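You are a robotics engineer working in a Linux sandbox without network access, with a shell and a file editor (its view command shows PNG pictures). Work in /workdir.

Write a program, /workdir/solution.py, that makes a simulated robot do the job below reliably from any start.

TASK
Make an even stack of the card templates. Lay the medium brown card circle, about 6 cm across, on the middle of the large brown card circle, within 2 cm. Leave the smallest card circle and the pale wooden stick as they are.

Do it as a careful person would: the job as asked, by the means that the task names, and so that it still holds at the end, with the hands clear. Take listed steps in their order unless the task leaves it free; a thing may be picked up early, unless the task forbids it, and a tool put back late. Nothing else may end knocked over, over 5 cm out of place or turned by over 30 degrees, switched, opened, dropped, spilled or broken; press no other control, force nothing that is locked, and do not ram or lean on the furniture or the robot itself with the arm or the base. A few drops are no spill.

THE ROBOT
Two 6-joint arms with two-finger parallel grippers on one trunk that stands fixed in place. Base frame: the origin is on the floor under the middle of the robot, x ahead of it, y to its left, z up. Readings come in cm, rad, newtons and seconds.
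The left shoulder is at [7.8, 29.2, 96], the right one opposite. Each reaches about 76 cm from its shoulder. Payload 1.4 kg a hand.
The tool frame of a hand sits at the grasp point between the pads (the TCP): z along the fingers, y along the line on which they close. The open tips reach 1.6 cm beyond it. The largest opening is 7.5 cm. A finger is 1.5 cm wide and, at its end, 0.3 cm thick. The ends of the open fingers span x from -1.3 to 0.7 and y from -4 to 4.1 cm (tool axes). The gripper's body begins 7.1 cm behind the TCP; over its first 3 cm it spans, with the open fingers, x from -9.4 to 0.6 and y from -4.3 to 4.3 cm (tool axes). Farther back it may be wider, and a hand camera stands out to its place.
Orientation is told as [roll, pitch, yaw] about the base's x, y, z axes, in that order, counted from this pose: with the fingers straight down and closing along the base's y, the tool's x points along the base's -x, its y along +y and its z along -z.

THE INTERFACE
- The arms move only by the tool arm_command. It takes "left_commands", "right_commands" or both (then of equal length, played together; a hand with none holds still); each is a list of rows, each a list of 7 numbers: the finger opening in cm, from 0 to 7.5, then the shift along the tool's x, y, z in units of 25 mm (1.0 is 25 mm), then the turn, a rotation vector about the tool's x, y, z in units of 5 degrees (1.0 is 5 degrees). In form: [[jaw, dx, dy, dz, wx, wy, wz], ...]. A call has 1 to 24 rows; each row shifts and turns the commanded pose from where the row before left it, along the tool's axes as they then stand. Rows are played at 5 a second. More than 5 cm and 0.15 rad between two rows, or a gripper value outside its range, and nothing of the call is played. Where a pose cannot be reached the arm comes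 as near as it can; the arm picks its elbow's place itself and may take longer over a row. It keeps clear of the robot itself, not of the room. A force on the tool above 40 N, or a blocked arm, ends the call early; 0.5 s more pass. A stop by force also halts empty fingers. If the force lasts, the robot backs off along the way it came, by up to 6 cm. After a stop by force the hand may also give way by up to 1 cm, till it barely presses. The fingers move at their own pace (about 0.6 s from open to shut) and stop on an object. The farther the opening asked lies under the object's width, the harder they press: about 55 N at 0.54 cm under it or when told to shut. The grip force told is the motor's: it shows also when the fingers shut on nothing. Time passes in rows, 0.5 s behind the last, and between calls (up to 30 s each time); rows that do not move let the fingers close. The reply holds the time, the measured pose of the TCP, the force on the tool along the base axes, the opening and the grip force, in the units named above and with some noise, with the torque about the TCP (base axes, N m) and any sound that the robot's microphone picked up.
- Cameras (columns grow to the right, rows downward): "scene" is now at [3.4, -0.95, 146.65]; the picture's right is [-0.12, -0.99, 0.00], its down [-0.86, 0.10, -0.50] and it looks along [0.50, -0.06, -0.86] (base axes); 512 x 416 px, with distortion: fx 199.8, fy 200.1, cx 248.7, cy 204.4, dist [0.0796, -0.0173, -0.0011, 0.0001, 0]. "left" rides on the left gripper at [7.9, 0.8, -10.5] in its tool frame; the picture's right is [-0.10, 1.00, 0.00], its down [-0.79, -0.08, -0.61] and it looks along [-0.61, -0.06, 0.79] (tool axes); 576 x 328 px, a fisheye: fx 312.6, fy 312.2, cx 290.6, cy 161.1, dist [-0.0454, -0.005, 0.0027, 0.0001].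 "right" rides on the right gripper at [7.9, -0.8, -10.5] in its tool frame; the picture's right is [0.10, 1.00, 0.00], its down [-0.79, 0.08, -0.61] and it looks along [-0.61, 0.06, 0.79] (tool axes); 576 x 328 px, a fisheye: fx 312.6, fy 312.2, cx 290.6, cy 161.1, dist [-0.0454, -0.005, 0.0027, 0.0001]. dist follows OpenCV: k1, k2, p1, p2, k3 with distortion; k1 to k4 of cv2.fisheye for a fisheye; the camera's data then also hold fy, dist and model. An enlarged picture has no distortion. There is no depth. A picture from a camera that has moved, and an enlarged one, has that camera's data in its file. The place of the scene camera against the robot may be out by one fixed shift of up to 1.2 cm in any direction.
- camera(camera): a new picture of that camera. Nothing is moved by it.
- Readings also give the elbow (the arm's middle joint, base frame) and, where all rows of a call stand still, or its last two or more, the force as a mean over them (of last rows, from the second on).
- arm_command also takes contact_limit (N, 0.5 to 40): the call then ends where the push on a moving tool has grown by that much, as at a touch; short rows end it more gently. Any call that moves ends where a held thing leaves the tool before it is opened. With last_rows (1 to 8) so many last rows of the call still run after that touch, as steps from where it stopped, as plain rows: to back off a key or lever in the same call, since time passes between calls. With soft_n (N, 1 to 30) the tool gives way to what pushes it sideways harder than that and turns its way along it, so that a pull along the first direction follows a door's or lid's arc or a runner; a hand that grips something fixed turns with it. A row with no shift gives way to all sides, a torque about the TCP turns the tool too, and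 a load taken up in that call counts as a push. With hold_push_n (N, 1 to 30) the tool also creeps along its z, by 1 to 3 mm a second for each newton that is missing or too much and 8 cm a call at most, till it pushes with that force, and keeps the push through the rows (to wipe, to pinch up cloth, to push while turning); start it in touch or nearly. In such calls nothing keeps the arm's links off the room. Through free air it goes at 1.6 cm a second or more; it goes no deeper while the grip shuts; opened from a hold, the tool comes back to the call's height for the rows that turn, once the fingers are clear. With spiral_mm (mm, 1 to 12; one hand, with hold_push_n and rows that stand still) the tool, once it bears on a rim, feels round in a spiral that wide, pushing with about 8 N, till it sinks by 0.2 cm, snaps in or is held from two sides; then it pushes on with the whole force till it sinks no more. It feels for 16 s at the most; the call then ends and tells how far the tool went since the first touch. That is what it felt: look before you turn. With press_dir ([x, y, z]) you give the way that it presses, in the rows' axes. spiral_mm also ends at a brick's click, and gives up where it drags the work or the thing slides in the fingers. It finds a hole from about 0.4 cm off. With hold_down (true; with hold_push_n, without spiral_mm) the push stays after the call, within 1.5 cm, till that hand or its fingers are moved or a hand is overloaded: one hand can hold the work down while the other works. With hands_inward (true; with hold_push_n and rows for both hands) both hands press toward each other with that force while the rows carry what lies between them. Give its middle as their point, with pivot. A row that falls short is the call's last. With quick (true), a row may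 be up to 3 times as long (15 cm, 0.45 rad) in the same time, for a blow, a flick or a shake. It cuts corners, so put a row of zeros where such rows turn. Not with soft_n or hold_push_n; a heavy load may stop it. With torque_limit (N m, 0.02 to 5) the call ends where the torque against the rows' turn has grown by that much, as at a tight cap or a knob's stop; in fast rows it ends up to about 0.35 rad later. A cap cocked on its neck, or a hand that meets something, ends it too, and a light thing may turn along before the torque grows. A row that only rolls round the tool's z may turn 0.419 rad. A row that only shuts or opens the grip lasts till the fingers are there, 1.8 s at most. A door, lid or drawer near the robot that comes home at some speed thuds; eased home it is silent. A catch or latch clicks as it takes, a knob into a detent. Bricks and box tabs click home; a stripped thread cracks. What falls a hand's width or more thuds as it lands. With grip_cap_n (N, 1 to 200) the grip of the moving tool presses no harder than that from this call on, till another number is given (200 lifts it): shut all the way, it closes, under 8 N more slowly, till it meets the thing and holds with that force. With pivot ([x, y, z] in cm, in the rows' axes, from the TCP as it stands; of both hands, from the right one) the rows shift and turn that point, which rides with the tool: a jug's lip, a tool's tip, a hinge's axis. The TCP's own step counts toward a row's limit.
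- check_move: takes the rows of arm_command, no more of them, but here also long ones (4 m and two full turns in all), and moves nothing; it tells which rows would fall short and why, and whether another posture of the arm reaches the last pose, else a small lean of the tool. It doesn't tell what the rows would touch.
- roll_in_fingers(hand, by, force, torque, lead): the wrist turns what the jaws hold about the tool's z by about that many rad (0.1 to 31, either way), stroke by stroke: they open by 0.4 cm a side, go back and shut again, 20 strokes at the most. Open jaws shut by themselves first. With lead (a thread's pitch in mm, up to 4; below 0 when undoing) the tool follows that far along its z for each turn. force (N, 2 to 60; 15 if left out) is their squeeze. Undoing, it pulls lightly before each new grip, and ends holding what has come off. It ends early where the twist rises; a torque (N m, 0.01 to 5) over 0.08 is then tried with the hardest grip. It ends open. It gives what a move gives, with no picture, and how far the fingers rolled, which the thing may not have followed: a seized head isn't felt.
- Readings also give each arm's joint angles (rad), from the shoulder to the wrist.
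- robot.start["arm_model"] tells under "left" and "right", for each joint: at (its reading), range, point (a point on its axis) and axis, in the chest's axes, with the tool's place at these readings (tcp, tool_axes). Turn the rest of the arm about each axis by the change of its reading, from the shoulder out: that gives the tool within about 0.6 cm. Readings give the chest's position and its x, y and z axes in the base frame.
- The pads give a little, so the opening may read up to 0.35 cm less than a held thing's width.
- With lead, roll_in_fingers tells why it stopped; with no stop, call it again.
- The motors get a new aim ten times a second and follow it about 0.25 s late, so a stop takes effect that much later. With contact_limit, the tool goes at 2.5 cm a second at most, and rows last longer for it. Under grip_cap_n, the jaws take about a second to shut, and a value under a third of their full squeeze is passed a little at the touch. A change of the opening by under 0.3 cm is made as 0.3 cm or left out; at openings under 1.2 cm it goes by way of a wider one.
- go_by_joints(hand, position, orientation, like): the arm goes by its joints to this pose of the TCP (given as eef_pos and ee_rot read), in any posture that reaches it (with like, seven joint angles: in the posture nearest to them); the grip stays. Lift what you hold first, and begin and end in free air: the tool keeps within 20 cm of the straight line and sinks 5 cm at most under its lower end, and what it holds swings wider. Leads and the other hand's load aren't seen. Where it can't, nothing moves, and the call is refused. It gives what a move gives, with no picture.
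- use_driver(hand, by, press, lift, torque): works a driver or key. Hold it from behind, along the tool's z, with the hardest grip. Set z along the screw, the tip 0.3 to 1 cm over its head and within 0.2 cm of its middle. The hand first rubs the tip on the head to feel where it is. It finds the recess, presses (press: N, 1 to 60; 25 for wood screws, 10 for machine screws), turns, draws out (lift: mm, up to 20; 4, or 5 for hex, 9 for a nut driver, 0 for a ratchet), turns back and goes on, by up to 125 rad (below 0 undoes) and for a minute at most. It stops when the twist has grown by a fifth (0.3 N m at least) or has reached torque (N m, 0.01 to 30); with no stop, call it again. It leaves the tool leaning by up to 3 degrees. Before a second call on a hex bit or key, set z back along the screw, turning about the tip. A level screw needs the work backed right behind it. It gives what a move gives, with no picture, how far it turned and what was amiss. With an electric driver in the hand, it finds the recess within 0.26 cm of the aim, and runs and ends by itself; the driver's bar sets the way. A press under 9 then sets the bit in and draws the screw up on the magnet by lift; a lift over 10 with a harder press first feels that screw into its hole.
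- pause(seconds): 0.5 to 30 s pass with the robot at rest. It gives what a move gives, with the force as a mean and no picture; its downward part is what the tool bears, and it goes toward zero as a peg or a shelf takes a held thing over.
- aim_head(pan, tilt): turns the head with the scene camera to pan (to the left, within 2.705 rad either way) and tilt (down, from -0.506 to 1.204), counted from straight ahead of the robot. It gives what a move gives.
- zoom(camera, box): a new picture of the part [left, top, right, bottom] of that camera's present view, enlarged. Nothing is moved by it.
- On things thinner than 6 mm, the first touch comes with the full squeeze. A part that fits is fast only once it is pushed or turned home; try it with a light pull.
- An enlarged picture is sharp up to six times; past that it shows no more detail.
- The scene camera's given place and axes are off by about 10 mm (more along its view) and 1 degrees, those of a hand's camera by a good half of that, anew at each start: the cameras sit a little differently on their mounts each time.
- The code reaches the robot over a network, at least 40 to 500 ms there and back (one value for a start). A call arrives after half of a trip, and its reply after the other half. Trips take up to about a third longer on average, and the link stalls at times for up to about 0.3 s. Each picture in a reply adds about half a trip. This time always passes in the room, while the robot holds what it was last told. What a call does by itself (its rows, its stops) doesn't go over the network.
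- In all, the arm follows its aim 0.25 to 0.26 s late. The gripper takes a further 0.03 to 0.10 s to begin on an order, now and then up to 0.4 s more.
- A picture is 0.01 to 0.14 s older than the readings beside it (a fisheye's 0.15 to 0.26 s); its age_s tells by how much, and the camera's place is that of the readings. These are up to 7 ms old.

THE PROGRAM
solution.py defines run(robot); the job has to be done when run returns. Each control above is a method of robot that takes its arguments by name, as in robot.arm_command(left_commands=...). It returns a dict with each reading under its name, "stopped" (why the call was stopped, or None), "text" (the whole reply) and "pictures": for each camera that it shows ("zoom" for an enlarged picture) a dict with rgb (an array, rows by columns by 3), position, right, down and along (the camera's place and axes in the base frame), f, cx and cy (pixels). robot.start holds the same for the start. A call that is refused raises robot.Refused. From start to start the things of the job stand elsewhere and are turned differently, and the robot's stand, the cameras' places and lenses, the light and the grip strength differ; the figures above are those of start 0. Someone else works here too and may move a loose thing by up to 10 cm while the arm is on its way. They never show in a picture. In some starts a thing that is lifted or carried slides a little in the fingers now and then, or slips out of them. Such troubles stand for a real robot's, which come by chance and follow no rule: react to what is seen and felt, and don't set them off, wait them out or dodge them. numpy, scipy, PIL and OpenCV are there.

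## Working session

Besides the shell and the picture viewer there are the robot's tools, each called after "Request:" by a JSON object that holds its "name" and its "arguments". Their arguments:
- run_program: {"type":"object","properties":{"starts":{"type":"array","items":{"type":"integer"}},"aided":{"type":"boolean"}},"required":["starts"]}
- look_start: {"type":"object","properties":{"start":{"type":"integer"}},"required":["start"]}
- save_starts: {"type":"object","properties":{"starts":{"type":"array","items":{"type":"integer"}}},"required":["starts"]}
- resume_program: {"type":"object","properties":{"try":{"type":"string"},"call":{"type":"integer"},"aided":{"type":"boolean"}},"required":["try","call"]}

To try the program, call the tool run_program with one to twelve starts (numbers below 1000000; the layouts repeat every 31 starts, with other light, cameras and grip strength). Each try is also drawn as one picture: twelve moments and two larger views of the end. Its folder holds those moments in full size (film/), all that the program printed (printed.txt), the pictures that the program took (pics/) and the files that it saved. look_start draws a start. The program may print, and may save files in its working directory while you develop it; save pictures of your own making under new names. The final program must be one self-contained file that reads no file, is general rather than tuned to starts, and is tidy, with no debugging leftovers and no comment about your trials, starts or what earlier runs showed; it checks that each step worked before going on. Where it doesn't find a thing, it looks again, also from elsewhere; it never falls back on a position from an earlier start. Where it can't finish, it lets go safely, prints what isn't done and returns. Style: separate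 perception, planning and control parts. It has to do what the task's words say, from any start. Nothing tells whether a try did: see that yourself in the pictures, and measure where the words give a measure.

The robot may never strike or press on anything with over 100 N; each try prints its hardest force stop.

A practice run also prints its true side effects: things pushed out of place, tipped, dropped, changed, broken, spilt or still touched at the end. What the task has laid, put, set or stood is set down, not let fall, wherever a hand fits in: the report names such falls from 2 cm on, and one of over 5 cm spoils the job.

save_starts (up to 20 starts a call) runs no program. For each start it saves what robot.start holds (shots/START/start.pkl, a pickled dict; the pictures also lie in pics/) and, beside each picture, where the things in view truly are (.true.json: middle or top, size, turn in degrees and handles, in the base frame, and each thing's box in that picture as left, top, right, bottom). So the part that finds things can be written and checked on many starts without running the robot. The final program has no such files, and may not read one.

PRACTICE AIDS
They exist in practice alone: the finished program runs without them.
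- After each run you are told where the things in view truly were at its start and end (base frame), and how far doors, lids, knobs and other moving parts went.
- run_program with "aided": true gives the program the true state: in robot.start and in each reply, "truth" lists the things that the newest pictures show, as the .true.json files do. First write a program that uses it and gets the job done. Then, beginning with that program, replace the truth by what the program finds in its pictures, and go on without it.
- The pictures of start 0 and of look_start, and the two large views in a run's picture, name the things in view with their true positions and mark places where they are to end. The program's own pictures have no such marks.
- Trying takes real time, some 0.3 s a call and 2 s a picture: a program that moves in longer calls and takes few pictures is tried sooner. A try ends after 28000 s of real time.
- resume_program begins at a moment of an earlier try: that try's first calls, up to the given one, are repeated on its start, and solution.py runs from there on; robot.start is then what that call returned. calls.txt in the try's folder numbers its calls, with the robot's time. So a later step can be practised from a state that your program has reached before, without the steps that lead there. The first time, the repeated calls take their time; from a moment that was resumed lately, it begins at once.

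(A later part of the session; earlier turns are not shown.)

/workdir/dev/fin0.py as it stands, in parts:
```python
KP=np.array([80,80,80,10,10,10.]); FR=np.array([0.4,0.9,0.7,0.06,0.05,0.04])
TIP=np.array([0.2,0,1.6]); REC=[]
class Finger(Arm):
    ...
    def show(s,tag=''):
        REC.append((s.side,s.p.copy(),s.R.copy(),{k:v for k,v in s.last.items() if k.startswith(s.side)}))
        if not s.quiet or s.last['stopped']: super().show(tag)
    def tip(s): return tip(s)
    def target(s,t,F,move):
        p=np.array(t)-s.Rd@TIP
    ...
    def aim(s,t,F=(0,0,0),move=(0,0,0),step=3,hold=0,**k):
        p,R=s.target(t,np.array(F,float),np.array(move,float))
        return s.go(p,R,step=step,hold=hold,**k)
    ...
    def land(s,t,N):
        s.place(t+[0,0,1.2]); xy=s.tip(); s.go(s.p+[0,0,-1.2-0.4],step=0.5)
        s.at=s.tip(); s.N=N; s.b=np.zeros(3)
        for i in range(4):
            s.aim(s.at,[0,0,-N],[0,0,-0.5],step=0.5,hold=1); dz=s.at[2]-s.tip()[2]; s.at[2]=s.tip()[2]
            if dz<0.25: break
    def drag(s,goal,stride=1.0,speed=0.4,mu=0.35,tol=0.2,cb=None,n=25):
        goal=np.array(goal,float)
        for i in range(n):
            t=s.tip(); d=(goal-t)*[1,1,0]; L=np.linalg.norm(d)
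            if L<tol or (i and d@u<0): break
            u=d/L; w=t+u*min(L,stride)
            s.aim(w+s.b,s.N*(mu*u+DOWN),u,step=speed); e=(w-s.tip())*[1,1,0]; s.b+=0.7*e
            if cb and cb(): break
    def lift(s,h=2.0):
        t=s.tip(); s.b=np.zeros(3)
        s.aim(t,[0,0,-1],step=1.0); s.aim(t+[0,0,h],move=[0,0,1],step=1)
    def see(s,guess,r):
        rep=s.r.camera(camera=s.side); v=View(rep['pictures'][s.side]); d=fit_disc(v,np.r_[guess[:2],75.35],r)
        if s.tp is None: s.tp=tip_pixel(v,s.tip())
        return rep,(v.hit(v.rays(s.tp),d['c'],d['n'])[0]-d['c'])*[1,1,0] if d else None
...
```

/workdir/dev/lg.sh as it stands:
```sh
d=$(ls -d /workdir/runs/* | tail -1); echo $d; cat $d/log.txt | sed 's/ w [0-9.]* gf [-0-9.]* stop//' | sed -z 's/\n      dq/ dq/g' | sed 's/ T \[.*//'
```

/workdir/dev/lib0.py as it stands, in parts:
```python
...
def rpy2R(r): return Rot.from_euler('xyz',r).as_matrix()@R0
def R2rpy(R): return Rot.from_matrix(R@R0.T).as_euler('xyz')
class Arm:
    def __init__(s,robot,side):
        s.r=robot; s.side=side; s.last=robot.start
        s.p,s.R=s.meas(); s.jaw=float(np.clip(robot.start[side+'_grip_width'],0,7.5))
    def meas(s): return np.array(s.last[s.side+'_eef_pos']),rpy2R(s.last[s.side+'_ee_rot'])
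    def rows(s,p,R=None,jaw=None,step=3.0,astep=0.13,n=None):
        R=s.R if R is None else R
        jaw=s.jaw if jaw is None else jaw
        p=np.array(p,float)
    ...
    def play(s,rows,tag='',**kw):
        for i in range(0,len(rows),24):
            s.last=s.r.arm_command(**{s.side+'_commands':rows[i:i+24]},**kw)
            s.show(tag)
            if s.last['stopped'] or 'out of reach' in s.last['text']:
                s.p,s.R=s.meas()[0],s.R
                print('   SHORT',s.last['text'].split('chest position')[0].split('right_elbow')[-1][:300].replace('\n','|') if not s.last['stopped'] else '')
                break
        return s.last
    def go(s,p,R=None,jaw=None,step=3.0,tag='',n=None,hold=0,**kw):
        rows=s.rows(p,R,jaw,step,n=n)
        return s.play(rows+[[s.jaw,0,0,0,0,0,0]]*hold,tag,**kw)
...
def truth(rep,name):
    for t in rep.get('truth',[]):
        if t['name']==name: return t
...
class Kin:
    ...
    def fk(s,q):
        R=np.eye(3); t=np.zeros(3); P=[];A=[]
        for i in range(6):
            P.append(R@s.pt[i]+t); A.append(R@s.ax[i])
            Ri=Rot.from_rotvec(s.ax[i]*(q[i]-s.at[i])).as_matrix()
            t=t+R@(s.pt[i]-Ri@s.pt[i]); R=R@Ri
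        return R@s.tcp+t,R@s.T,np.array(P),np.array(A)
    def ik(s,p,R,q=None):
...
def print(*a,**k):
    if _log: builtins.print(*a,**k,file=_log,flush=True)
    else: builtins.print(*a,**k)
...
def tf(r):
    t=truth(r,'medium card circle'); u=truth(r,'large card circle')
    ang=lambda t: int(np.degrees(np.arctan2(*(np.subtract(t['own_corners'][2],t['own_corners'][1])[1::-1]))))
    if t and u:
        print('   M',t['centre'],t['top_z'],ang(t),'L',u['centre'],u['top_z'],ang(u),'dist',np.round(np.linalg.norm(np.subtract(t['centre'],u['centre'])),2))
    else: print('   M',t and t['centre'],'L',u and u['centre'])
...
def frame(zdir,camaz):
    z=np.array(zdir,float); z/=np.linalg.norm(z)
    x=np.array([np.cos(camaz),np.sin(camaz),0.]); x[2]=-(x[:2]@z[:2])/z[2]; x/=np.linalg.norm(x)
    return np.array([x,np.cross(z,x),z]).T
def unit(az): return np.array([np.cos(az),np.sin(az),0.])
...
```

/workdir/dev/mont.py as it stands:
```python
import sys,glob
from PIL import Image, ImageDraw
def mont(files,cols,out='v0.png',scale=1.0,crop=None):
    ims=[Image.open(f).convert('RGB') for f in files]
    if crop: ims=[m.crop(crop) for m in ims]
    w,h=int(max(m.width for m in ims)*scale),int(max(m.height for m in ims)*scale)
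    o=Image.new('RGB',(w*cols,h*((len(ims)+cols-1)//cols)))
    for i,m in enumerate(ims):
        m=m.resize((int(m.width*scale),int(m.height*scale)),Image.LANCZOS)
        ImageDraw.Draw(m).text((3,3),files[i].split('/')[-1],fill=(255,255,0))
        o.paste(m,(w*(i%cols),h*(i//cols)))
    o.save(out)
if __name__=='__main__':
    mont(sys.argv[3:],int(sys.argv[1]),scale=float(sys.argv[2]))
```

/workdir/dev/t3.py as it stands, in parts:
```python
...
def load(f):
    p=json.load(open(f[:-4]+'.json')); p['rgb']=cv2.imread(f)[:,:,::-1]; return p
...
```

```bash
cd /workdir; cat > dev/t5.py <<'E'
exec(open('dev/lib0.py').read()); exec(open('dev/fin0.py').read())
st=pickle.load(open('shots/9/start.pkl','rb')); k=Kin(st,'left')
u=-np.array([12.5,9.3,0])/15.58; azu=np.arctan2(u[1],u[0])
for L in [(33,0),(38,-5),(33,-15),(43,-10),(43,-15)]:
    t=np.r_[L,75.3]+[14.6,10.9,0]; az=np.arctan2(t[1]-30,t[0]-6); print('L',L,'d',np.hypot(t[0]-6,t[1]-30).round(1))
    n=0
    for b in range(0,55,4):
        R=frame(DOWN+unit(az)*np.tan(np.radians(b))+u*np.tan(np.radians(17)),azu-np.pi/2)
        q,e,m=k.ik(t+[0,0,2]-R@TIP,R)
        if e<0.05:
            t2=t+4*u; q2,e2,m2=k.ik(t2-R@TIP,R,q); p0,Ra,P,A=k.fk(q2); J=np.cross(A,p0+Ra@TIP-P).T/100
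            dq=J.T@(20*(DOWN+0.35*u))/KP; p1,R1,_,_=k.fk(q2+dq)
            print('  b',b,'q',q,'dq',dq,'dev',np.linalg.norm(p1-p0).round(1)); n+=1
            if n==3: break
E
python3 dev/t5.py
```

```text
L (33, 0) d 45.8
  b 4 q [ 0.38  1.22  0.7   1.32  1.31 -0.57] dq [ 0.04  0.11  0.06 -0.04 -0.06  0.01] dev 7.2
  b 8 q [ 0.38  1.09  0.93  1.14  1.31 -0.57] dq [ 0.04  0.11  0.06  0.   -0.06  0.01] dev 7.6
  b 12 q [ 0.38  0.99  1.11  0.98  1.31 -0.56] dq [ 0.04  0.11  0.07  0.04 -0.06  0.01] dev 8.3
L (38, -5) d 52.5
  b 16 q [ 0.42  1.33  0.45  1.23  1.3  -0.51] dq [ 0.04  0.13  0.07  0.07 -0.06  0.02] dev 10.4
  b 20 q [ 0.42  1.14  0.82  0.96  1.3  -0.5 ] dq [ 0.04  0.13  0.08  0.11 -0.06  0.02] dev 11.3
  b 24 q [ 0.42  1.03  1.04  0.78  1.3  -0.49] dq [ 0.04  0.13  0.08  0.15 -0.07  0.02] dev 12.3
L (33, -15) d 53.8
  b 16 q [ 0.61  1.44  0.24  1.28  1.27 -0.32] dq [ 0.05  0.13  0.07  0.06 -0.04  0.01] dev 10.5
  b 20 q [ 0.61  1.17  0.77  0.93  1.27 -0.31] dq [ 0.05  0.13  0.07  0.1  -0.05  0.01] dev 11.4
  b 24 q [ 0.61  1.06  1.    0.74  1.27 -0.31] dq [ 0.05  0.13  0.08  0.13 -0.05  0.02] dev 12.4
L (43, -10) d 59.2
  b 32 q [ 0.46  1.22  0.72  0.75  1.3  -0.42] dq [ 0.05  0.15  0.09  0.22 -0.07  0.03] dev 15.9
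  b 36 q [ 0.46  1.1   0.97  0.54  1.31 -0.4 ] dq [ 0.05  0.15  0.09  0.26 -0.08  0.03] dev 17.1
  b 40 q [ 0.46  1.02  1.16  0.35  1.32 -0.38] dq [ 0.05  0.15  0.1   0.29 -0.08  0.03] dev 18.2
L (43, -15) d 61.8
  b 36 q [ 0.53  1.27  0.65  0.68  1.3  -0.34] dq [ 0.05  0.15  0.09  0.25 -0.07  0.03] dev 17.5
  b 40 q [ 0.53  1.15  0.92  0.45  1.31 -0.32] dq [ 0.05  0.15  0.1   0.28 -0.08  0.03] dev 18.7
  b 44 q [ 0.53  1.07  1.11  0.26  1.32 -0.3 ] dq [ 0.05  0.15  0.1   0.32 -0.09  0.03] dev 19.8
```

```bash
cd /workdir; python3 - <<'E'
s=open('dev/lib0.py').read()
a=s.index("            if s.last['stopped'] or 'out of reach'"); b=s.index("        return s.last\n    def go")
s=s[:a]+"""            if s.last['stopped'] or 'out of reach' in s.last['text']:
                print('   HALT',s.last['stopped'] or s.last['text'][:300].replace('\\n','|'),'|cmd',s.p,'meas',s.meas()[0])
                s.p,s.R=s.meas(); raise Halt()
"""+s[b:]
s=s.replace("class Arm:","class Halt(Exception): pass\nclass Arm:")
open('dev/lib0.py','w').write(s)
s=open('dev/fin0.py').read()
s=s.replace("s.b+=0.7*e\n","s.b+=0.7*e\n            if np.linalg.norm(s.b)>4: print('   STUCK',s.b); raise Halt()\n")
open('dev/fin0.py','w').write(s)
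E
cat > dev/e3.py <<'E'
def ML(rep):
    return np.array(truth(rep,'medium card circle')['centre']),np.array(truth(rep,'large card circle')['centre'])
def posture(k,pts,side,camaz):
    az=np.arctan2(pts[0][1]-k.pt[0][1],pts[0][0]-6)
    for b in range(0,55,2):
        R=frame(DOWN+unit(az)*np.tan(np.radians(b))+side,camaz)
        r=[k.ik(t-R@TIP,R) for t in pts]
        if all(e<0.05 and m>0.2 and q[2]>0.6 for q,e,m in r): print('tilt',b); return R
def run(robot):
    h=Finger(robot,'right'); s=Finger(robot,'left')
    h.go([28,-30,98]); 
    s.go([30,30,100]); m,L=ML(robot.camera(camera='scene')); L0=L.copy()
    u=(L-m)*[1,1,0]; u/=np.linalg.norm(u); azu=np.arctan2(u[1],u[0]); v=np.cross([0,0,1.],u)
    s.Rd=posture(s.k,[m-3*u+[0,0,3],L+[0,0,5]],u*np.tan(np.radians(10)),azu-np.pi/2)
    s.aim(m+[0,0,4],jaw=0); off=np.zeros(3)
    for e,N,g in [(2.5,N,g) for N in (4,7,10) for g in (60,60,60)]+[(2.5,10,0)]*3+[(2.5,14,60),(2.5,18,60),(2.5,18,0)]:
      try:
        for k in range(4):
            want=-min(e,1.5)*u if (k==0 and not off.any()) else -e*u
            s.land(m+want+off,2.5); rep,rel=s.see(m,3.1); m,L=ML(rep); off+=want-rel
            if np.linalg.norm(rel+e*u)<0.25: break
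            s.lift()
        s.N=3; s.drag(s.tip()+L-u*11.9-m-v*(0.6 if g else 0),stride=2); s.b*=0
        s.N=N; t0=s.tip(); w=u*np.cos(np.radians(g))+v*np.sin(np.radians(g))
        s.aim(t0,[0,0,-N],step=0.5)
        rep,rel=s.see(L-u*11.9,3.1); m1,L1=ML(rep); gap=np.linalg.norm(L1-m1)-11.15
        s.drag(t0+w*(gap+(1.1 if g else 0.9))/np.cos(np.radians(g)),stride=1.5)
        rep=robot.camera(camera='left'); m,L=ML(rep); d=m-m1
        print('e',e,'N',N,'g',g,int(np.degrees(np.arctan2(d@v,d@u))),'tries',k+1,'rel',np.round([rel@u,rel@v],2),'F',s.last['left_ft_force'],'Lmoved',np.round(np.linalg.norm(L-L1),1),'dist',np.round(np.linalg.norm(L-m),2),'z',truth(rep,'medium card circle')['top_z'])
        s.N=3; s.b*=0; s.drag(s.tip()-u*2,stride=2.5,tol=0.5);s.drag(s.tip()+L-u*13.5-m+u*2,stride=2.5,tol=0.5); s.lift()
        rep=robot.camera(camera='left'); m,L=ML(rep)
        if np.linalg.norm(L-L0)>1.5:
            d=(L0-L)*[1,1,0]; s.land(m+off,2.5); s.drag(s.tip()+d,stride=2.5,tol=0.5); s.lift()
            s.land(L+off,2.5); s.drag(s.tip()+d,stride=2.5,tol=0.5); s.lift(3)
            rep=robot.camera(camera='left'); m,L=ML(rep)
      except Halt:
        s.go(s.p+[0,0,4]); return
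E
cat dev/lib0.py dev/per0.py dev/fin0.py dev/e3.py > solution.py
```

```text
(no output)
```

Request:
{"name": "run_program", "arguments": {"starts": [14], "aided": true}}

```text
start 14: the program ran to its end; ended at 612 s after 387 calls; force stops 0; side effects: none; picture: runs/015_start14/film.png
truly, at the start (base frame, cm): medium card circle middle [45.5, -0.7, 75.3], its own corners [[43.3, 1.5, 75.3], [43.3, -2.8, 75.3], [47.7, -2.8, 75.3], [47.7, 1.5, 75.3]], 100% lying open; large card circle middle [33.0, -10.0, 75.3], its own corners [[27.3, -4.3, 75.3], [27.3, -15.7, 75.3], [38.7, -15.7, 75.3], [38.7, -4.3, 75.3]], 100% lying open; wooden stuffing stick middle [48.0, -14.5, 75.9], turned -13.0 degrees; small card circle middle [49.6, -6.1, 75.3], its own corners [[48.2, -4.7, 75.3], [48.2, -7.5, 75.3], [50.9, -7.5, 75.3], [50.9, -4.7, 75.3]], 100% lying open; metal ruler middle [36.1, -23.3, 75.1], turned 14.0 degrees; lilac felt sheet middle [31.4, 11.4, 75.4], its own corners [[21.8, 22.4, 75.3], [19.7, 0.8, 75.1], [40.6, -1.7, 75.4], [39.8, 24.8, 75.4]], 100% lying open; pink felt sheet middle [32.2, 22.8, 75.4], its own corners [[20.7, 31.0, 75.1], [19.6, 17.8, 75.1], [39.0, 10.4, 75.5], [42.0, 37.1, 75.2]], 100% lying open; pink felt circle middle [30.0, -32.5, 75.1], its own corners [[27.9, -30.4, 75.1], [27.9, -34.6, 75.1], [32.1, -34.6, 75.1], [32.1, -30.4, 75.1]], 100% lying open; small white felt dot middle [36.5, -33.5, 75.1], its own corners [[35.1, -32.1, 75.1], [35.1, -34.9, 75.1], [37.9, -34.9, 75.1], [37.9, -32.1, 75.1]], 100% lying open; cutting mat middle [39.6, 5.6, 75.1], turned -90.0 degrees; short pencil middle [44.5, 9.5, 75.7], turned -78.0 degrees; pink felt circle middle [22.8, -33.0, 75.1], its own corners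 [[20.7, -30.9, 75.1], [20.7, -35.1, 75.1], [24.9, -35.1, 75.1], [24.9, -30.9, 75.1]], 100% lying open; lilac felt circle middle [30.0, -39.5, 75.1], its own corners [[27.9, -37.4, 75.1], [27.9, -41.6, 75.1], [32.1, -41.6, 75.1], [32.1, -37.4, 75.1]], 100% lying open; purple felt offcut middle [50.6, 17.2, 75.5], its own corners [[47.3, 27.8, 75.4], [45.4, 7.1, 75.4], [57.5, 3.7, 75.4], [50.2, 30.2, 75.3]], 100% lying open; light felt leaf middle [36.5, -42.1, 75.1], its own corners [[35.1, -39.5, 75.1], [35.8, -43.4, 75.1], [37.8, -44.5, 75.1], [37.2, -40.6, 75.1]], 100% lying open; doll bonnet middle [51.0, -37.4, 75.8], its own corners [[45.6, -31.6, 75.1], [45.6, -43.4, 75.1], [56.4, -43.4, 75.1], [56.4, -31.6, 75.1]], 94% lying open
truly, at the end (base frame, cm): medium card circle middle [42.6, -3.6, 75.3], its own corners [[39.7, -2.6, 75.3], [41.6, -6.4, 75.3], [45.4, -4.7, 75.3], [43.6, -0.8, 75.3]], 100% lying open; large card circle middle [32.6, -10.6, 75.3], its own corners [[27.6, -4.2, 75.3], [26.2, -15.6, 75.3], [37.6, -17.0, 75.3], [39.0, -5.6, 75.3]], 100% lying open; wooden stuffing stick middle [48.1, -14.6, 75.9], turned -13.0 degrees; small card circle middle [49.5, -6.3, 75.3], its own corners [[48.2, -4.9, 75.3], [48.2, -7.7, 75.3], [50.9, -7.7, 75.3], [50.9, -4.9, 75.3]], 100% lying open; cutting mat middle [39.6, 5.5, 75.1], turned -90.0 degrees; short pencil middle [44.5, 9.5, 75.7], turned -78.0 degrees; lilac felt sheet middle [31.3, 11.3, 75.4], its own corners [[21.8, 22.3, 75.3], [19.6, 0.7, 75.1], [40.5, -1.8, 75.5], [39.8, 24.7, 75.4]], 100% lying open; purple felt offcut middle [50.6, 17.2, 75.5], its own corners [[47.3, 27.8, 75.4], [45.4, 7.1, 75.4], [57.5, 3.7, 75.4], [50.2, 30.2, 75.3]], 100% lying open; drawing compass middle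 [55.2, 19.8, 75.7], turned -90.0 degrees; pink felt circle middle [30.0, -32.5, 75.1], its own corners [[27.9, -30.4, 75.1], [27.9, -34.6, 75.1], [32.1, -34.6, 75.1], [32.1, -30.4, 75.1]], 100% lying open; metal ruler middle [36.1, -23.3, 75.1], turned 14.0 degrees; brass pattern weight middle [66.0, 6.9, 75.4], turned -76.0 degrees; pink felt circle middle [22.8, -33.0, 75.1], its own corners [[20.7, -30.9, 75.1], [20.7, -35.1, 75.1], [24.9, -35.1, 75.1], [24.9, -30.9, 75.1]], 100% lying open; small white felt dot middle [36.5, -33.5, 75.1], its own corners [[35.1, -32.1, 75.1], [35.1, -34.9, 75.1], [37.9, -34.9, 75.1], [37.9, -32.1, 75.1]], 100% lying open; lilac felt circle middle [30.0, -39.5, 75.1], its own corners [[27.9, -37.4, 75.1], [27.9, -41.6, 75.1], [32.1, -41.6, 75.1], [32.1, -37.4, 75.1]], 100% lying open; lilac felt circle middle [22.8, -40.0, 75.1], its own corners [[20.7, -37.9, 75.1], [20.7, -42.1, 75.1], [24.9, -42.1, 75.1], [24.9, -37.9, 75.1]], 100% lying open
truly, parts that move: doll leg turns from -12 (shut) to 85 (open) degrees: -0 at the start, -0 to -0 on the way, -0 at the end
```

```bash
cd /workdir; bash dev/lg.sh | cut -c1-420
```

```text
/workdir/runs/015_start14
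tilt 12
e 2.5 N 4 g 60 62 tries 2 rel [-2.49 -0.19] F [-5.9, 8.4, 2.9] Lmoved 0.3 dist 11.09 z 75.3
e 2.5 N 4 g 60 59 tries 1 rel [-2.68  0.05] F [3.3, -0.1, 4.0] Lmoved 0.2 dist 10.63 z 75.4
e 2.5 N 4 g 60 61 tries 1 rel [-2.31 -0.14] F [8.0, -3.5, 2.6] Lmoved 0.5 dist 11.23 z 75.3
e 2.5 N 7 g 60 62 tries 1 rel [-2.6   0.15] F [-8.8, 11.8, 8.7] Lmoved 0.0 dist 10.73 z 75.4
e 2.5 N 7 g 60 60 tries 1 rel [-2.46  0.06] F [-3.2, 6.5, 6.7] Lmoved 0.0 dist 10.53 z 75.4
e 2.5 N 7 g 60 59 tries 2 rel [-2.57 -0.15] F [-6.4, 10.7, 7.3] Lmoved 0.1 dist 10.53 z 75.4
e 2.5 N 10 g 60 67 tries 1 rel [-2.37  0.09] F [7.5, 2.6, 9.8] Lmoved 0.1 dist 11.14 z 75.4
e 2.5 N 10 g 60 61 tries 1 rel [-2.4  -0.08] F [-4.5, 8.9, 11.4] Lmoved 0.0 dist 10.63 z 75.4
e 2.5 N 10 g 60 62 tries 1 rel [-2.67  0.1 ] F [-4.4, 8.7, 11.3] Lmoved 0.0 dist 10.66 z 75.4
e 2.5 N 10 g 0 11 tries 1 rel [-2.49 -0.26] F [4.8, 2.7, 9.3] Lmoved 0.0 dist 10.63 z 75.4
e 2.5 N 10 g 0 11 tries 3 rel [-2.51 -0.19] F [-1.3, 7.3, 9.1] Lmoved 0.4 dist 11.18 z 75.4
e 2.5 N 10 g 0 5 tries 1 rel [-2.58  0.18] F [6.6, 0.0, 9.1] Lmoved 0.0 dist 10.54 z 75.4
e 2.5 N 14 g 60 64 tries 1 rel [-2.49 -0.29] F [-3.1, 8.5, 15.6] Lmoved 0.0 dist 10.77 z 75.4
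e 2.5 N 18 g 60 65 tries 2 rel [-2.43 -0.28] F [0.7, 7.3, 19.1] Lmoved 0.1 dist 10.75 z 75.4
e 2.5 N 18 g 0 11 tries 3 rel [-2.42 -0.03] F [1.3, 7.9, 16.2] Lmoved 0.0 dist 10.71 z 75.4
```

```bash
cd /workdir; cat > dev/t6.py <<'E'
exec(open('dev/lib0.py').read()); exec(open('dev/fin0.py').read())
st=pickle.load(open('shots/9/start.pkl','rb')); k=Kin(st,'right')
R=rpy2R([0,0,0]); p=np.array([36,-30,80.]); q,e,m=k.ik(p,R); p0,R0_,P,A=k.fk(q)
print(q); print(P); print(A); print((P-p0)@R0_)
E
python3 dev/t6.py; ls runs/007_start1/film;  python3 dev/mont.py 2 1.0 $(ls runs/007_start1/film/*.png | sed -n '7,10p'); python3 -c "
from PIL import Image; print(Image.open('/workdir/v0.png').size)"
```

```text
[-0.    0.49  1.98  0.68  1.57 -0.  ]
[[  6.   -29.99  91.93]
 [  8.   -29.99  96.02]
 [ 20.36 -29.99 119.35]
 [ 40.39 -30.   104.03]
 [ 44.34 -30.01  96.62]
 [ 40.39 -30.    93.1 ]]
[[ 0.  0.  1.]
 [ 0.  1.  0.]
 [ 0.  1.  0.]
 [ 0.  1.  0.]
 [-1.  0. -0.]
 [ 0. -0. -1.]]
[[ 30.     0.01 -11.93]
 [ 28.     0.01 -16.02]
 [ 15.64   0.01 -39.35]
 [ -4.39  -0.   -24.03]
 [ -8.34  -0.01 -16.62]
 [ -4.39  -0.   -13.1 ]]
00_0s.png
01_7s.png
02_7s.png
03_14s.png
04_19s.png
05_26s.png
06_26s.png
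07_32s.png
08_38s.png
09_43s.png
10_43s.png
11_47s.png
(1280, 800)
```

View /workdir/v0.png

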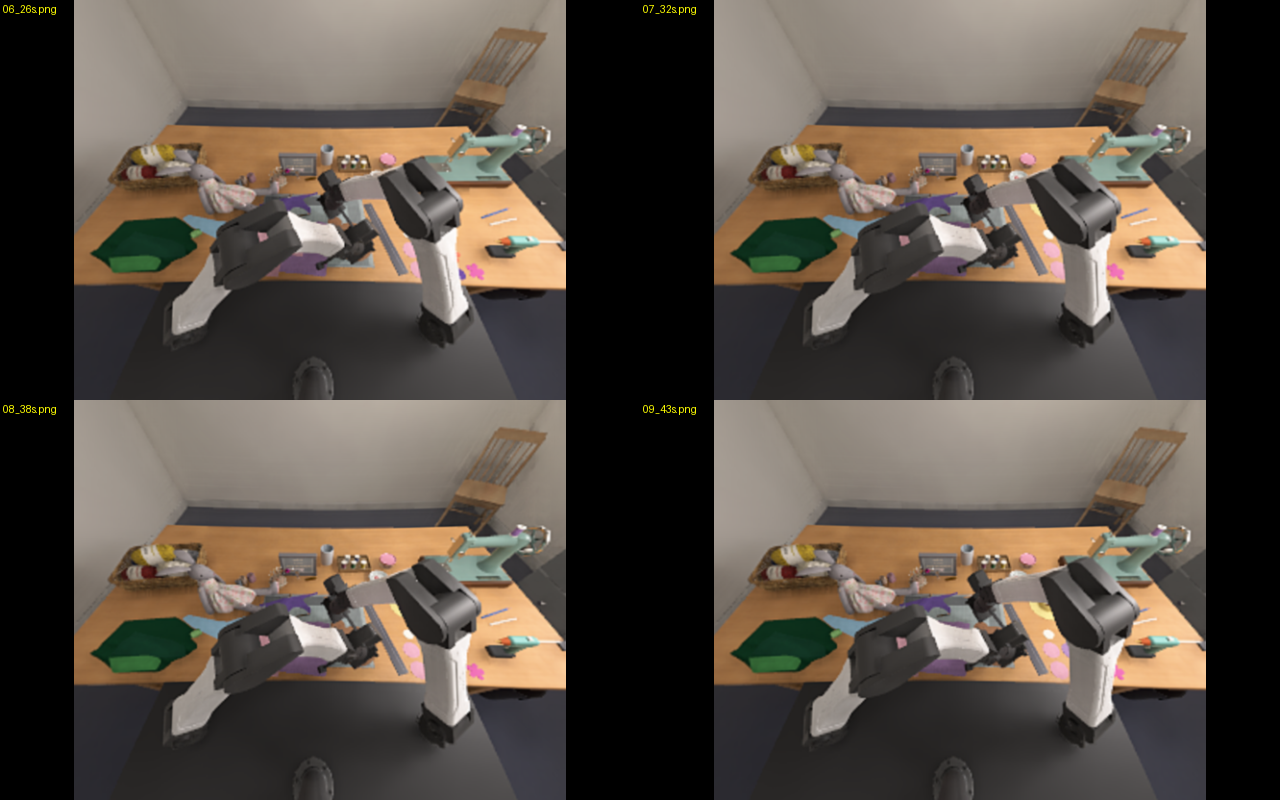

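```bash
cd /workdir; cat > dev/col0.py <<'E'
HAND=np.array([(0,0,1.0,0.7),(-1.2,0,-1.5,1.6),(-2.0,0,-3.8,2.4),(-6.3,0,-4.3,2.4)]+[(x,y,-6.7,2.0) for x in(-7.8,-4.4,-1.0) for y in(-3.2,0,3.2)]+[(-4.4,0,z,3.1) for z in(-10,-13,-16)]+[(8.3,0,-11.8,2.4),(4,0,-11,1.5)])
def spheres(k,q):
    p,R,P,A=k.fk(q)
    arm=[np.r_[P[4]+A[4]*d,3.3] for d in(0,-2,2)]+[np.r_[(P[3]+P[4])/2,3.5]]+[np.r_[P[3]+(P[2]-P[3])*f,4.2] for f in np.linspace(0,1,7)]
    return np.vstack([np.c_[HAND[:,:3]@R.T+p,HAND[:,3]],arm])
def clearance(a,b):
    return (np.linalg.norm(a[:,None,:3]-b[None,:,:3],axis=2)-a[:,3,None]-b[None,:,3]).min()
def posture(k,pts,side,camaz):
    az=np.arctan2(pts[0][1]-k.pt[0][1],pts[0][0]-6)
    for b in range(0,55,2):
        R=frame(DOWN+unit(az)*np.tan(np.radians(b))+side,camaz)
        r=[k.ik(t-R@TIP,R) for t in pts]
        if all(e<0.05 and m>0.2 and q[2]>0.6 for q,e,m in r): return R
E
cat > dev/t7.py <<'E'
for f in 'lib0 fin0 col0'.split(): exec(open(f'dev/{f}.py').read())
import itertools
st=pickle.load(open('shots/9/start.pkl','rb')); kl=Kin(st,'left'); kr=Kin(st,'right')
Ls=[(33,0),(38,-5),(33,-15),(43,-5),(43,-15)]
res={}
for L in Ls:
    L=np.r_[L,75.3]; u=-unit(np.radians(27)); azu=np.radians(207); v=np.cross([0,0,1.],u)
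    S={}
    for al,de in itertools.product((10,20),(-30,0,30)):
        R=posture(kl,[L-8*u+[0,0,2],L+[0,0,4]],u*np.tan(np.radians(al)),azu-np.pi/2+np.radians(de))
        S[al,de]=np.vstack([spheres(kl,kl.ik(L-u*d-R@TIP,R)[0]) for d in(0,3)])
    for psi,lam,sg,ca in itertools.product((-20,0,20),(10,20,30),(-15,0,15),(-110,-90,90,110,0)):
        t=L+6.2*unit(azu+np.radians(psi)); az=np.arctan2(t[1]+30,t[0]-6)
        R=frame(DOWN-u*np.tan(np.radians(lam))+v*np.tan(np.radians(sg)),az+np.pi+np.radians(ca))
        q,e,m=kr.ik(t-R@TIP,R)
        H=spheres(kr,q)
        for key in S: res.setdefault(key+(psi,lam,sg,ca),[]).append(clearance(H,S[key]) if e<0.05 and m>0.05 else -9)
for lam in (10,20,30):
  for al in (10,20):
    print('lam',lam,'al',al)
    for k,v in sorted([kv for kv in res.items() if kv[0][3]==lam and kv[0][0]==al],key=lambda kv:-min(kv[1]))[:4]: print('  ',k,np.round(v,1))
E
python3 dev/t7.py
```

```text
lam 10 al 10
   (10, 30, 20, 10, -15, -110) [0.4 1.2 2.4 1.6 1. ]
   (10, 30, 0, 10, -15, -110) [-0.3  0.2  1.5  0.7  1.2]
   (10, 30, 20, 10, -15, -90) [-0.4  0.5  1.4  0.5  2.5]
   (10, 30, 20, 10, 0, -110) [-0.5  0.1  1.4  0.3  0.4]
lam 10 al 20
   (20, 30, 20, 10, -15, -110) [1.7 2.6 3.8 2.9 2.4]
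   (20, 30, 0, 10, -15, -110) [1.2 1.7 2.9 2.  3.2]
   (20, 30, 20, 10, -15, -90) [1.  1.8 2.8 1.9 3.7]
   (20, 30, 20, 10, 0, -110) [0.9 1.5 2.9 1.6 2.1]
lam 20 al 10
   (10, 30, 20, 20, -15, -110) [1.6 2.6 3.7 2.7 3.2]
   (10, 30, 0, 20, -15, -110) [1.2 1.5 2.6 1.8 3.3]
   (10, 30, 20, 20, 0, -110) [1.  1.3 2.6 1.8 2.7]
   (10, 30, 20, 20, -15, -90) [1.  1.6 2.7 1.7 3.4]
lam 20 al 20
   (20, 30, 20, 20, -15, -110) [3.  4.  5.1 4.1 4.1]
   (20, 30, 0, 20, -15, -110) [2.7 2.9 4.1 3.2 4.5]
   (20, 30, 20, 20, 0, -110) [2.4 2.8 4.1 3.  3.4]
   (20, 30, 20, 20, -15, -90) [2.4 3.  4.1 3.  4.7]
lam 30 al 10
   (10, 30, 20, 30, -15, -110) [3.  3.8 5.  4.  4.8]
   (10, 30, 0, 30, -15, -110) [2.7 2.8 3.9 3.  4.5]
   (10, 30, 20, 30, -15, -90) [2.4 2.8 4.  3.1 4.5]
   (10, 30, 20, 30, 0, -90) [1.7 1.9 2.8 1.8 3.3]
lam 30 al 20
   (20, 30, 20, 30, -15, -110) [4.4 5.2 5.5 5.3 5.5]
   (20, 30, 0, 30, -15, -110) [4.2 4.3 5.3 4.4 5.3]
   (20, 30, 20, 30, -15, -90) [3.8 4.2 5.4 4.3 5.4]
   (20, 30, 20, 30, 0, -90) [3.1 3.3 4.3 3.2 4.6]
```

```bash
cd /workdir; cat > dev/e4.py <<'E'
def ML(rep):
    return np.array(truth(rep,'medium card circle')['centre']),np.array(truth(rep,'large card circle')['centre'])
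def run(robot):
    h=Finger(robot,'right'); s=Finger(robot,'left')
    h.go([28,-30,98]); 
    s.go([30,30,100]); m,L=ML(robot.camera(camera='scene')); L0=L.copy()
    u=(L-m)*[1,1,0]; u/=np.linalg.norm(u); azu=np.arctan2(u[1],u[0]); v=np.cross([0,0,1.],u)
    s.Rd=posture(s.k,[m-3*u+[0,0,3],L+[0,0,5]],u*np.tan(np.radians(18)),azu-np.pi/2+np.radians(15))
    s.aim(m+[0,0,4],jaw=0); off=np.zeros(3); e,N,g=2.5,10,55
    try:
      for trial in range(4):
        for k in range(4):
            want=-min(e,1.5)*u if (k==0 and not off.any()) else -e*u
            s.land(m+want+off,2.5); rep,rel=s.see(m,3.1); m,L=ML(rep); off+=want-rel
            if np.linalg.norm(rel+e*u)<0.25: break
            s.lift()
        s.N=3; s.drag(s.tip()+L-u*11.9-m-v*0.3,stride=2); s.b*=0
        s.N=N; t0=s.tip(); w=u*np.cos(np.radians(g))+v*np.sin(np.radians(g))
        s.aim(t0,[0,0,-N],step=0.5)
        rep,rel=s.see(L-u*11.9,3.1); m1,L1=ML(rep); gap=np.linalg.norm(L1-m1)-11.15
        s.drag(t0+w*(gap+1.1)/np.cos(np.radians(g)),stride=1.5)
        rep=robot.camera(camera='left'); m,L=ML(rep); d=m-m1
        print('e',e,'N',N,'g',g,int(np.degrees(np.arctan2(d@v,d@u))),'tries',k+1,'rel',np.round([rel@u,rel@v],2),'F',s.last['left_ft_force'],'Lmoved',np.round(np.linalg.norm(L-L1),1),'dist',np.round(np.linalg.norm(L-m),2),'z',truth(rep,'medium card circle')['top_z'])
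        if np.linalg.norm(L-m)<10.9: break
        s.N=3; s.b*=0; s.drag(s.tip()+L-u*13.5-m,stride=2.5,tol=0.5); s.lift()
        rep=robot.camera(camera='left'); m,L=ML(rep)
      u=(L-m)*[1,1,0]; u/=np.linalg.norm(u); azu=np.arctan2(u[1],u[0]); v=np.cross([0,0,1.],u)
      s.N=3; s.b*=0; s.drag(s.tip()+L-u*9.2-m,stride=2); rep=robot.camera(camera='left'); m,L=ML(rep); tf(rep)
      t=L+6.0*unit(azu+np.radians(10)); az=np.arctan2(t[1]+30,t[0]-6)
      h.Rd=frame(DOWN-u*np.tan(np.radians(25))+v*np.tan(np.radians(-10)),az+np.pi-np.radians(105))
      h.aim(t+[0,0,12],jaw=0); h.aim(t+[0,0,3]); hoff=np.zeros(3)
      for k in range(3):
          h.land(t+hoff,2.5); rep,rel=h.see(L,8.05); print('holder',rel,t-L); hoff+=t-L-rel; hoff[2]=0
          if np.linalg.norm((t-L-rel)[:2])<0.6: break
          h.lift()
      h.aim(h.tip(),[0,0,-6],step=0.5); rep=robot.camera(camera='right'); tf(rep); m,L=ML(rep)
      goal=s.tip()+L-m
      def cb():
          rep=robot.camera(camera='left'); print(s.tip(),s.last['left_ft_force'],rep['right_ft_force'],np.round(clearance(spheres(s.k,np.array(rep['left_joint angles'])[s.k.idx]),spheres(h.k,np.array(rep['right_joint angles'])[h.k.idx])),1),end=''); tf(rep)
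      s.drag(goal,stride=1.3,cb=cb); robot.camera(camera='right')
      s.lift(3); h.lift(3); tf(robot.camera(camera='left'))
      h.aim(t+[0,0,12]); h.go([28,-30,98],rpy2R([0,0,0])); s.aim(L+[0,0,10]-4*unit(azu-np.pi/2+np.radians(15))); tf(robot.camera(camera='left'))
      s.go([30,30,100],rpy2R([0,0,0]))
    except Halt:
        s.go(s.p+[0,0,4]); return
E
cat dev/lib0.py dev/per0.py dev/fin0.py dev/col0.py dev/e4.py > solution.py
```

```text
(no output)
```

Request:
{"name": "run_program", "arguments": {"starts": [1,0], "aided": true}}

```text
start 1: the program crashed; ended at 57 s after 39 calls; force stops 0; side effects: template is still touched; template is still touched; picture: runs/016_start1/film.png
truly, at the start (base frame, cm): medium card circle middle [45.5, -5.7, 75.3], its own corners [[43.3, -3.5, 75.3], [43.3, -7.8, 75.3], [47.6, -7.8, 75.3], [47.7, -3.5, 75.3]], 100% lying open; large card circle middle [33.0, -15.0, 75.3], its own corners [[27.3, -9.3, 75.3], [27.3, -20.7, 75.3], [38.7, -20.7, 75.3], [38.7, -9.3, 75.3]], 100% lying open; wooden stuffing stick middle [54.2, -9.8, 75.9], turned 89.0 degrees; small card circle middle [49.6, -11.1, 75.3], its own corners [[48.2, -9.7, 75.3], [48.2, -12.5, 75.3], [50.9, -12.5, 75.3], [50.9, -9.7, 75.3]], 100% lying open; lilac felt sheet middle [31.4, 6.4, 75.4], its own corners [[21.8, 17.4, 75.3], [19.7, -4.2, 75.1], [40.6, -6.7, 75.4], [39.8, 19.8, 75.4]], 100% lying open; pink felt sheet middle [32.2, 17.8, 75.4], its own corners [[20.7, 26.0, 75.1], [19.6, 12.8, 75.1], [39.0, 5.4, 75.5], [42.0, 32.1, 75.2]], 100% lying open; metal ruler middle [36.1, -28.3, 75.1], turned 14.0 degrees; cutting mat middle [39.6, 0.6, 75.1], turned -90.0 degrees; short pencil middle [44.5, 4.5, 75.7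], turned -78.0 degrees; purple felt offcut middle [50.6, 12.2, 75.5], its own corners [[47.3, 22.8, 75.4], [45.4, 2.1, 75.4], [57.5, -1.3, 75.4], [50.2, 25.2, 75.3]], 100% lying open; small white felt dot middle [36.5, -38.5, 75.1], its own corners [[35.1, -37.1, 75.1], [35.1, -39.9, 75.1], [37.9, -39.9, 75.1], [37.9, -37.1, 75.1]], 100% lying open; pink felt circle middle [30.0, -37.5, 75.1], its own corners [[27.9, -35.4, 75.1], [27.9, -39.6, 75.1], [32.1, -39.6, 75.1], [32.1, -35.4, 75.1]], 100% lying open; drawing compass middle [55.1, 14.9, 75.7], turned -90.0 degrees; doll leg middle [47.4, 29.6, 77.1], turned to -0.0 degrees (shut -12.0, open 85.0); pink felt circle middle [22.8, -38.0, 75.1], its own corners [[20.7, -35.9, 75.1], [20.7, -40.1, 75.1], [24.9, -40.1, 75.1], [24.9, -35.9, 75.1]], 100% lying open; blue felt offcut middle [37.1, 36.1, 75.1], its own corners [[27.6, 31.6, 75.1], [25.5, 26.8, 75.1], [43.6, 28.7, 75.1], [44.7, 54.1, 75.1]], 100% lying open
truly, at the end (base frame, cm): medium card circle middle [39.8, -12.2, 75.4], its own corners [[37.6, -10.2, 75.4], [37.7, -14.5, 75.4], [42.1, -14.3, 75.4], [41.9, -10.0, 75.4]], 100% lying open; large card circle middle [34.4, -13.8, 75.3], its own corners [[28.8, -8.0, 75.3], [28.7, -19.5, 75.3], [40.1, -19.6, 75.3], [40.2, -8.2, 75.3]], 100% lying open; wooden stuffing stick middle [54.2, -9.8, 75.9], turned 89.0 degrees; small card circle middle [49.6, -11.1, 75.3], its own corners [[48.2, -9.7, 75.3], [48.2, -12.5, 75.3], [50.9, -12.5, 75.3], [50.9, -9.7, 75.3]], 100% lying open; cutting mat middle [39.6, 0.6, 75.1], turned -90.0 degrees; metal ruler middle [36.1, -28.3, 75.1], turned 14.0 degrees; short pencil middle [44.5, 4.5, 75.7], turned -78.0 degrees; lilac felt sheet middle [31.4, 6.4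, 75.4], its own corners [[21.8, 17.4, 75.3], [19.7, -4.2, 75.1], [40.6, -6.7, 75.4], [39.8, 19.8, 75.4]], 100% lying open; pink felt circle middle [30.0, -37.5, 75.1], its own corners [[27.9, -35.4, 75.1], [27.9, -39.6, 75.1], [32.1, -39.6, 75.1], [32.1, -35.4, 75.1]], 100% lying open; pink felt circle middle [22.8, -38.0, 75.1], its own corners [[20.7, -35.9, 75.1], [20.7, -40.1, 75.1], [24.9, -40.1, 75.1], [24.9, -35.9, 75.1]], 100% lying open; small white felt dot middle [36.5, -38.5, 75.1], its own corners [[35.1, -37.1, 75.1], [35.1, -39.9, 75.1], [37.9, -39.9, 75.1], [37.9, -37.1, 75.1]], 100% lying open; purple felt offcut middle [50.6, 12.2, 75.5], its own corners [[47.3, 22.8, 75.4], [45.4, 2.1, 75.4], [57.5, -1.3, 75.4], [50.2, 25.2, 75.3]], 100% lying open; compass leg middle [51.6, 13.8, 75.6], turned to 48.1 degrees (shut 8.0, open 90.0); drawing compass middle [55.1, 14.9, 75.7], turned -90.0 degrees; lilac felt circle middle [30.0, -44.5, 75.1], its own corners [[27.9, -42.4, 75.1], [27.9, -46.6, 75.1], [32.1, -46.6, 75.1], [32.1, -42.4, 75.1]], 100% lying open; brass pattern weight middle [66.0, 1.9, 75.4], turned -76.0 degrees
truly, parts that move: doll leg turns from -12 (shut) to 85 (open) degrees: -0 at the start, -0 to -0 on the way, -0 at the end; doll ear turns from -60 (shut) to 60 (open) degrees: 0.1 at the start, 0.1 to 0.1 on the way, 0.1 at the end; near doll arm turns from -40 (shut) to 170 (open) degrees: 0 at the start, 0 to 0 on the way, 0 at the end; compass leg turns from 8 (shut) to 90 (open) degrees: 48.1 at the start, 48.1 to 48.1 on the way, 48.1 at the end
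Traceback (most recent call last):
  File "solution.py", line 275, in run
    s.drag(goal,stride=1.3,cb=cb); robot.camera(camera='right')
    ~~~~~~^^^^^^^^^^^^^^^^^^^^^^^
  File "solution.py", line 213, in drag
    if cb and cb(): break
              ~~^^
  File "solution.py", line 274, in cb
    rep=robot.camera(camera='left'); print(s.tip(),s.last['left_ft_force'],rep['right_ft_force'],np.round(clearance(spheres(s.k,np.array(rep['left_joint angles'])[s.k.idx]),spheres(h.k,np.array(rep['right_joint angles'])[h.k.idx])),1),end=''); tf(rep)
                                                                           ~~~^^^^^^^^^^^^^^^^^^
KeyError: 'right_ft_force'

start 0: the program crashed; ended at 82 s after 55 calls; force stops 0; side effects: template is still touched; template is still touched; picture: runs/016_start0/film.png
truly, at the start (base frame, cm): medium card circle middle [55.5, -0.7, 75.3], its own corners [[53.3, 1.5, 75.3], [53.3, -2.8, 75.3], [57.7, -2.8, 75.3], [57.7, 1.5, 75.3]], 100% lying open; large card circle middle [43.0, -10.0, 75.3], its own corners [[37.3, -4.3, 75.3], [37.3, -15.7, 75.3], [48.7, -15.7, 75.3], [48.7, -4.3, 75.3]], 100% lying open; wooden stuffing stick middle [61.3, -8.5, 75.9], turned 71.0 degrees; small card circle middle [59.6, -6.1, 75.3], its own corners [[58.2, -4.7, 75.3], [58.2, -7.5, 75.3], [60.9, -7.5, 75.3], [60.9, -4.7, 75.3]], 100% lying open; lilac felt sheet middle [41.4, 11.4, 75.4], its own corners [[31.8, 22.4, 75.3], [29.7, 0.8, 75.1], [50.6, -1.7, 75.4], [49.8, 24.8, 75.4]], 100% lying open; pink felt sheet middle [42.2, 22.8, 75.4], its own corners [[30.7, 31.0, 75.1], [29.6, 17.8, 75.1], [49.0, 10.4, 75.5], [52.0, 37.1, 75.2]], 100% lying open; cutting mat middle [49.6, 5.6, 75.1], turned -90.0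 degrees; short pencil middle [54.5, 9.5, 75.7], turned -78.0 degrees; purple felt offcut middle [60.6, 17.2, 75.5], its own corners [[57.3, 27.8, 75.4], [55.4, 7.1, 75.4], [67.5, 3.7, 75.4], [60.2, 30.2, 75.3]], 100% lying open; drawing compass middle [65.1, 19.9, 75.7], turned -90.0 degrees; doll leg middle [57.4, 34.6, 77.1], turned to -0.0 degrees (shut -12.0, open 85.0); blue felt offcut middle [47.1, 41.1, 75.1], its own corners [[37.7, 36.6, 75.1], [35.5, 31.8, 75.1], [53.6, 33.7, 75.1], [54.7, 59.1, 75.1]], 100% lying open; metal ruler middle [46.1, -23.3, 75.1], turned 14.0 degrees; pink felt circle middle [32.8, -33.0, 75.1], its own corners [[30.7, -30.9, 75.1], [30.7, -35.1, 75.1], [34.9, -35.1, 75.1], [34.9, -30.9, 75.1]], 100% lying open; pink felt circle middle [40.0, -32.5, 75.1], its own corners [[37.9, -30.4, 75.1], [37.9, -34.6, 75.1], [42.1, -34.6, 75.1], [42.1, -30.4, 75.1]], 100% lying open; doll leg middle [66.1, 33.5, 77.1], turned to -0.1 degrees (shut -12.0, open 85.0)
truly, at the end (base frame, cm): medium card circle middle [50.5, -7.1, 75.4], its own corners [[48.7, -4.7, 75.4], [48.0, -8.9, 75.5], [52.3, -9.6, 75.4], [53.0, -5.3, 75.4]], 100% lying open; large card circle middle [44.9, -8.6, 75.3], its own corners [[39.2, -2.8, 75.3], [39.1, -14.2, 75.3], [50.5, -14.4, 75.3], [50.7, -2.9, 75.3]], 100% lying open; wooden stuffing stick middle [61.3, -8.5, 75.9], turned 71.0 degrees; small card circle middle [59.6, -6.1, 75.3], its own corners [[58.2, -4.7, 75.3], [58.2, -7.5, 75.3], [60.9, -7.5, 75.3], [60.9, -4.7, 75.3]], 100% lying open; cutting mat middle [49.6, 5.6, 75.1], turned -90.0 degrees; metal ruler middle [46.1, -23.3, 75.1], turned 14.0 degrees; short pencil middle [54.5, 9.5, 75.7], turned -78.0 degrees; pink felt circle middle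 [40.0, -32.5, 75.1], its own corners [[37.9, -30.4, 75.1], [37.9, -34.6, 75.1], [42.1, -34.6, 75.1], [42.1, -30.4, 75.1]], 100% lying open; lilac felt sheet middle [41.4, 11.4, 75.4], its own corners [[31.8, 22.4, 75.3], [29.7, 0.8, 75.1], [50.6, -1.8, 75.4], [49.8, 24.7, 75.4]], 100% lying open; pink felt circle middle [32.8, -33.0, 75.1], its own corners [[30.7, -30.9, 75.1], [30.7, -35.1, 75.1], [34.9, -35.1, 75.1], [34.9, -30.9, 75.1]], 100% lying open; small white felt dot middle [46.5, -33.5, 75.1], its own corners [[45.1, -32.1, 75.1], [45.1, -34.9, 75.1], [47.9, -34.9, 75.1], [47.9, -32.1, 75.1]], 100% lying open; purple felt offcut middle [60.6, 17.2, 75.5], its own corners [[57.3, 27.8, 75.4], [55.4, 7.1, 75.4], [67.5, 3.7, 75.4], [60.2, 30.2, 75.3]], 100% lying open; compass leg middle [61.6, 18.8, 75.6], turned to 48.1 degrees (shut 8.0, open 90.0); lilac felt circle middle [40.0, -39.5, 75.1], its own corners [[37.9, -37.4, 75.1], [37.9, -41.6, 75.1], [42.1, -41.6, 75.1], [42.1, -37.4, 75.1]], 100% lying open; drawing compass middle [65.1, 19.9, 75.7], turned -90.0 degrees; brass pattern weight middle [76.0, 6.9, 75.4], turned -76.0 degrees
truly, parts that move: doll leg turns from -12 (shut) to 85 (open) degrees: -0 at the start, -0 to -0 on the way, -0 at the end; doll leg turns from -12 (shut) to 85 (open) degrees: -0.1 at the start, -0.1 to -0.1 on the way, -0.1 at the end; compass leg turns from 8 (shut) to 90 (open) degrees: 48.1 at the start, 48.1 to 48.1 on the way, 48.1 at the end
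Traceback (most recent call last):
  File "solution.py", line 275, in run
    s.drag(goal,stride=1.3,cb=cb); robot.camera(camera='right')
    ~~~~~~^^^^^^^^^^^^^^^^^^^^^^^
  File "solution.py", line 213, in drag
    if cb and cb(): break
              ~~^^
  File "solution.py", line 274, in cb
    rep=robot.camera(camera='left'); print(s.tip(),s.last['left_ft_force'],rep['right_ft_force'],np.round(clearance(spheres(s.k,np.array(rep['left_joint angles'])[s.k.idx]),spheres(h.k,np.array(rep['right_joint angles'])[h.k.idx])),1),end=''); tf(rep)
                                                                           ~~~^^^^^^^^^^^^^^^^^^
KeyError: 'right_ft_force'
```

```bash
cd /workdir; cat runs/016*/log.txt | cut -c1-420
```

```text
e 2.5 N 10 g 55 59 tries 2 rel [-2.31  0.02] F [-7.6, 8.7, 11.7] Lmoved 0.0 dist 10.48 z 75.4
   M [51.6, -6.9, 75.4] 75.5 -6 L [43.0, -10.0, 75.3] 75.3 0 dist 9.14
holder [-6.   -2.46 -0.  ] [-5.16 -3.06  0.  ]
holder [-6.47 -4.02 -0.  ] [-5.16 -3.06  0.  ]
holder [-4.91 -3.06 -0.  ] [-5.16 -3.06  0.  ]
   M [51.3, -6.9, 75.5] 75.7 -10 L [44.9, -8.6, 75.3] 75.3 -1 dist 6.62
e 2.5 N 10 g 55 53 tries 2 rel [-2.35 -0.2 ] F [4.0, 1.0, 10.1] Lmoved 0.0 dist 10.37 z 75.4
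   M [40.9, -12.1, 75.4] 75.5 3 L [33.0, -15.0, 75.3] 75.3 0 dist 8.42
holder [-5.6  -3.03 -0.  ] [-5.33 -2.76  0.  ]
   M [40.6, -11.9, 75.5] 75.7 1 L [34.5, -13.8, 75.3] 75.3 0 dist 6.39
```

```bash
cd /workdir; python3 - <<'E'
s=open('dev/e4.py').read()
s=s.replace("rep['right_ft_force'],","").replace("np.array(rep['left_joint angles'])","np.array(s.last['left_joint angles'])").replace("np.array(rep['right_joint angles'])","np.array(s.last['right_joint angles'])")
s=s.replace("      h.aim(t+[0,0,12],jaw=0);","      h.quiet=False; h.aim(t+[0,0,12],jaw=0);")
s=s.replace("      goal=s.tip()+L-m","      h.quiet=True; goal=s.tip()+L-m")
open('dev/e4.py','w').write(s)
s=open('dev/fin0.py').read()
s=s.replace("        if not s.quiet or s.last['stopped']: super().show(tag)","""        if not s.quiet or s.last['stopped']:
            q=np.array(s.last[s.side+'_joint angles'])[s.k.idx]; qc=s.k.ik(s.p,s.R,q)[0]
            print('  tip',s.tip(),'cmdtip',s.p+s.R@TIP,'q',q,'dq',np.round((qc-q)*1000).astype(int),'F',s.last[s.side+'_ft_force'])""")
open('dev/fin0.py','w').write(s)
E
cat dev/lib0.py dev/per0.py dev/fin0.py dev/col0.py dev/e4.py > solution.py
```

```text
(no output)
```

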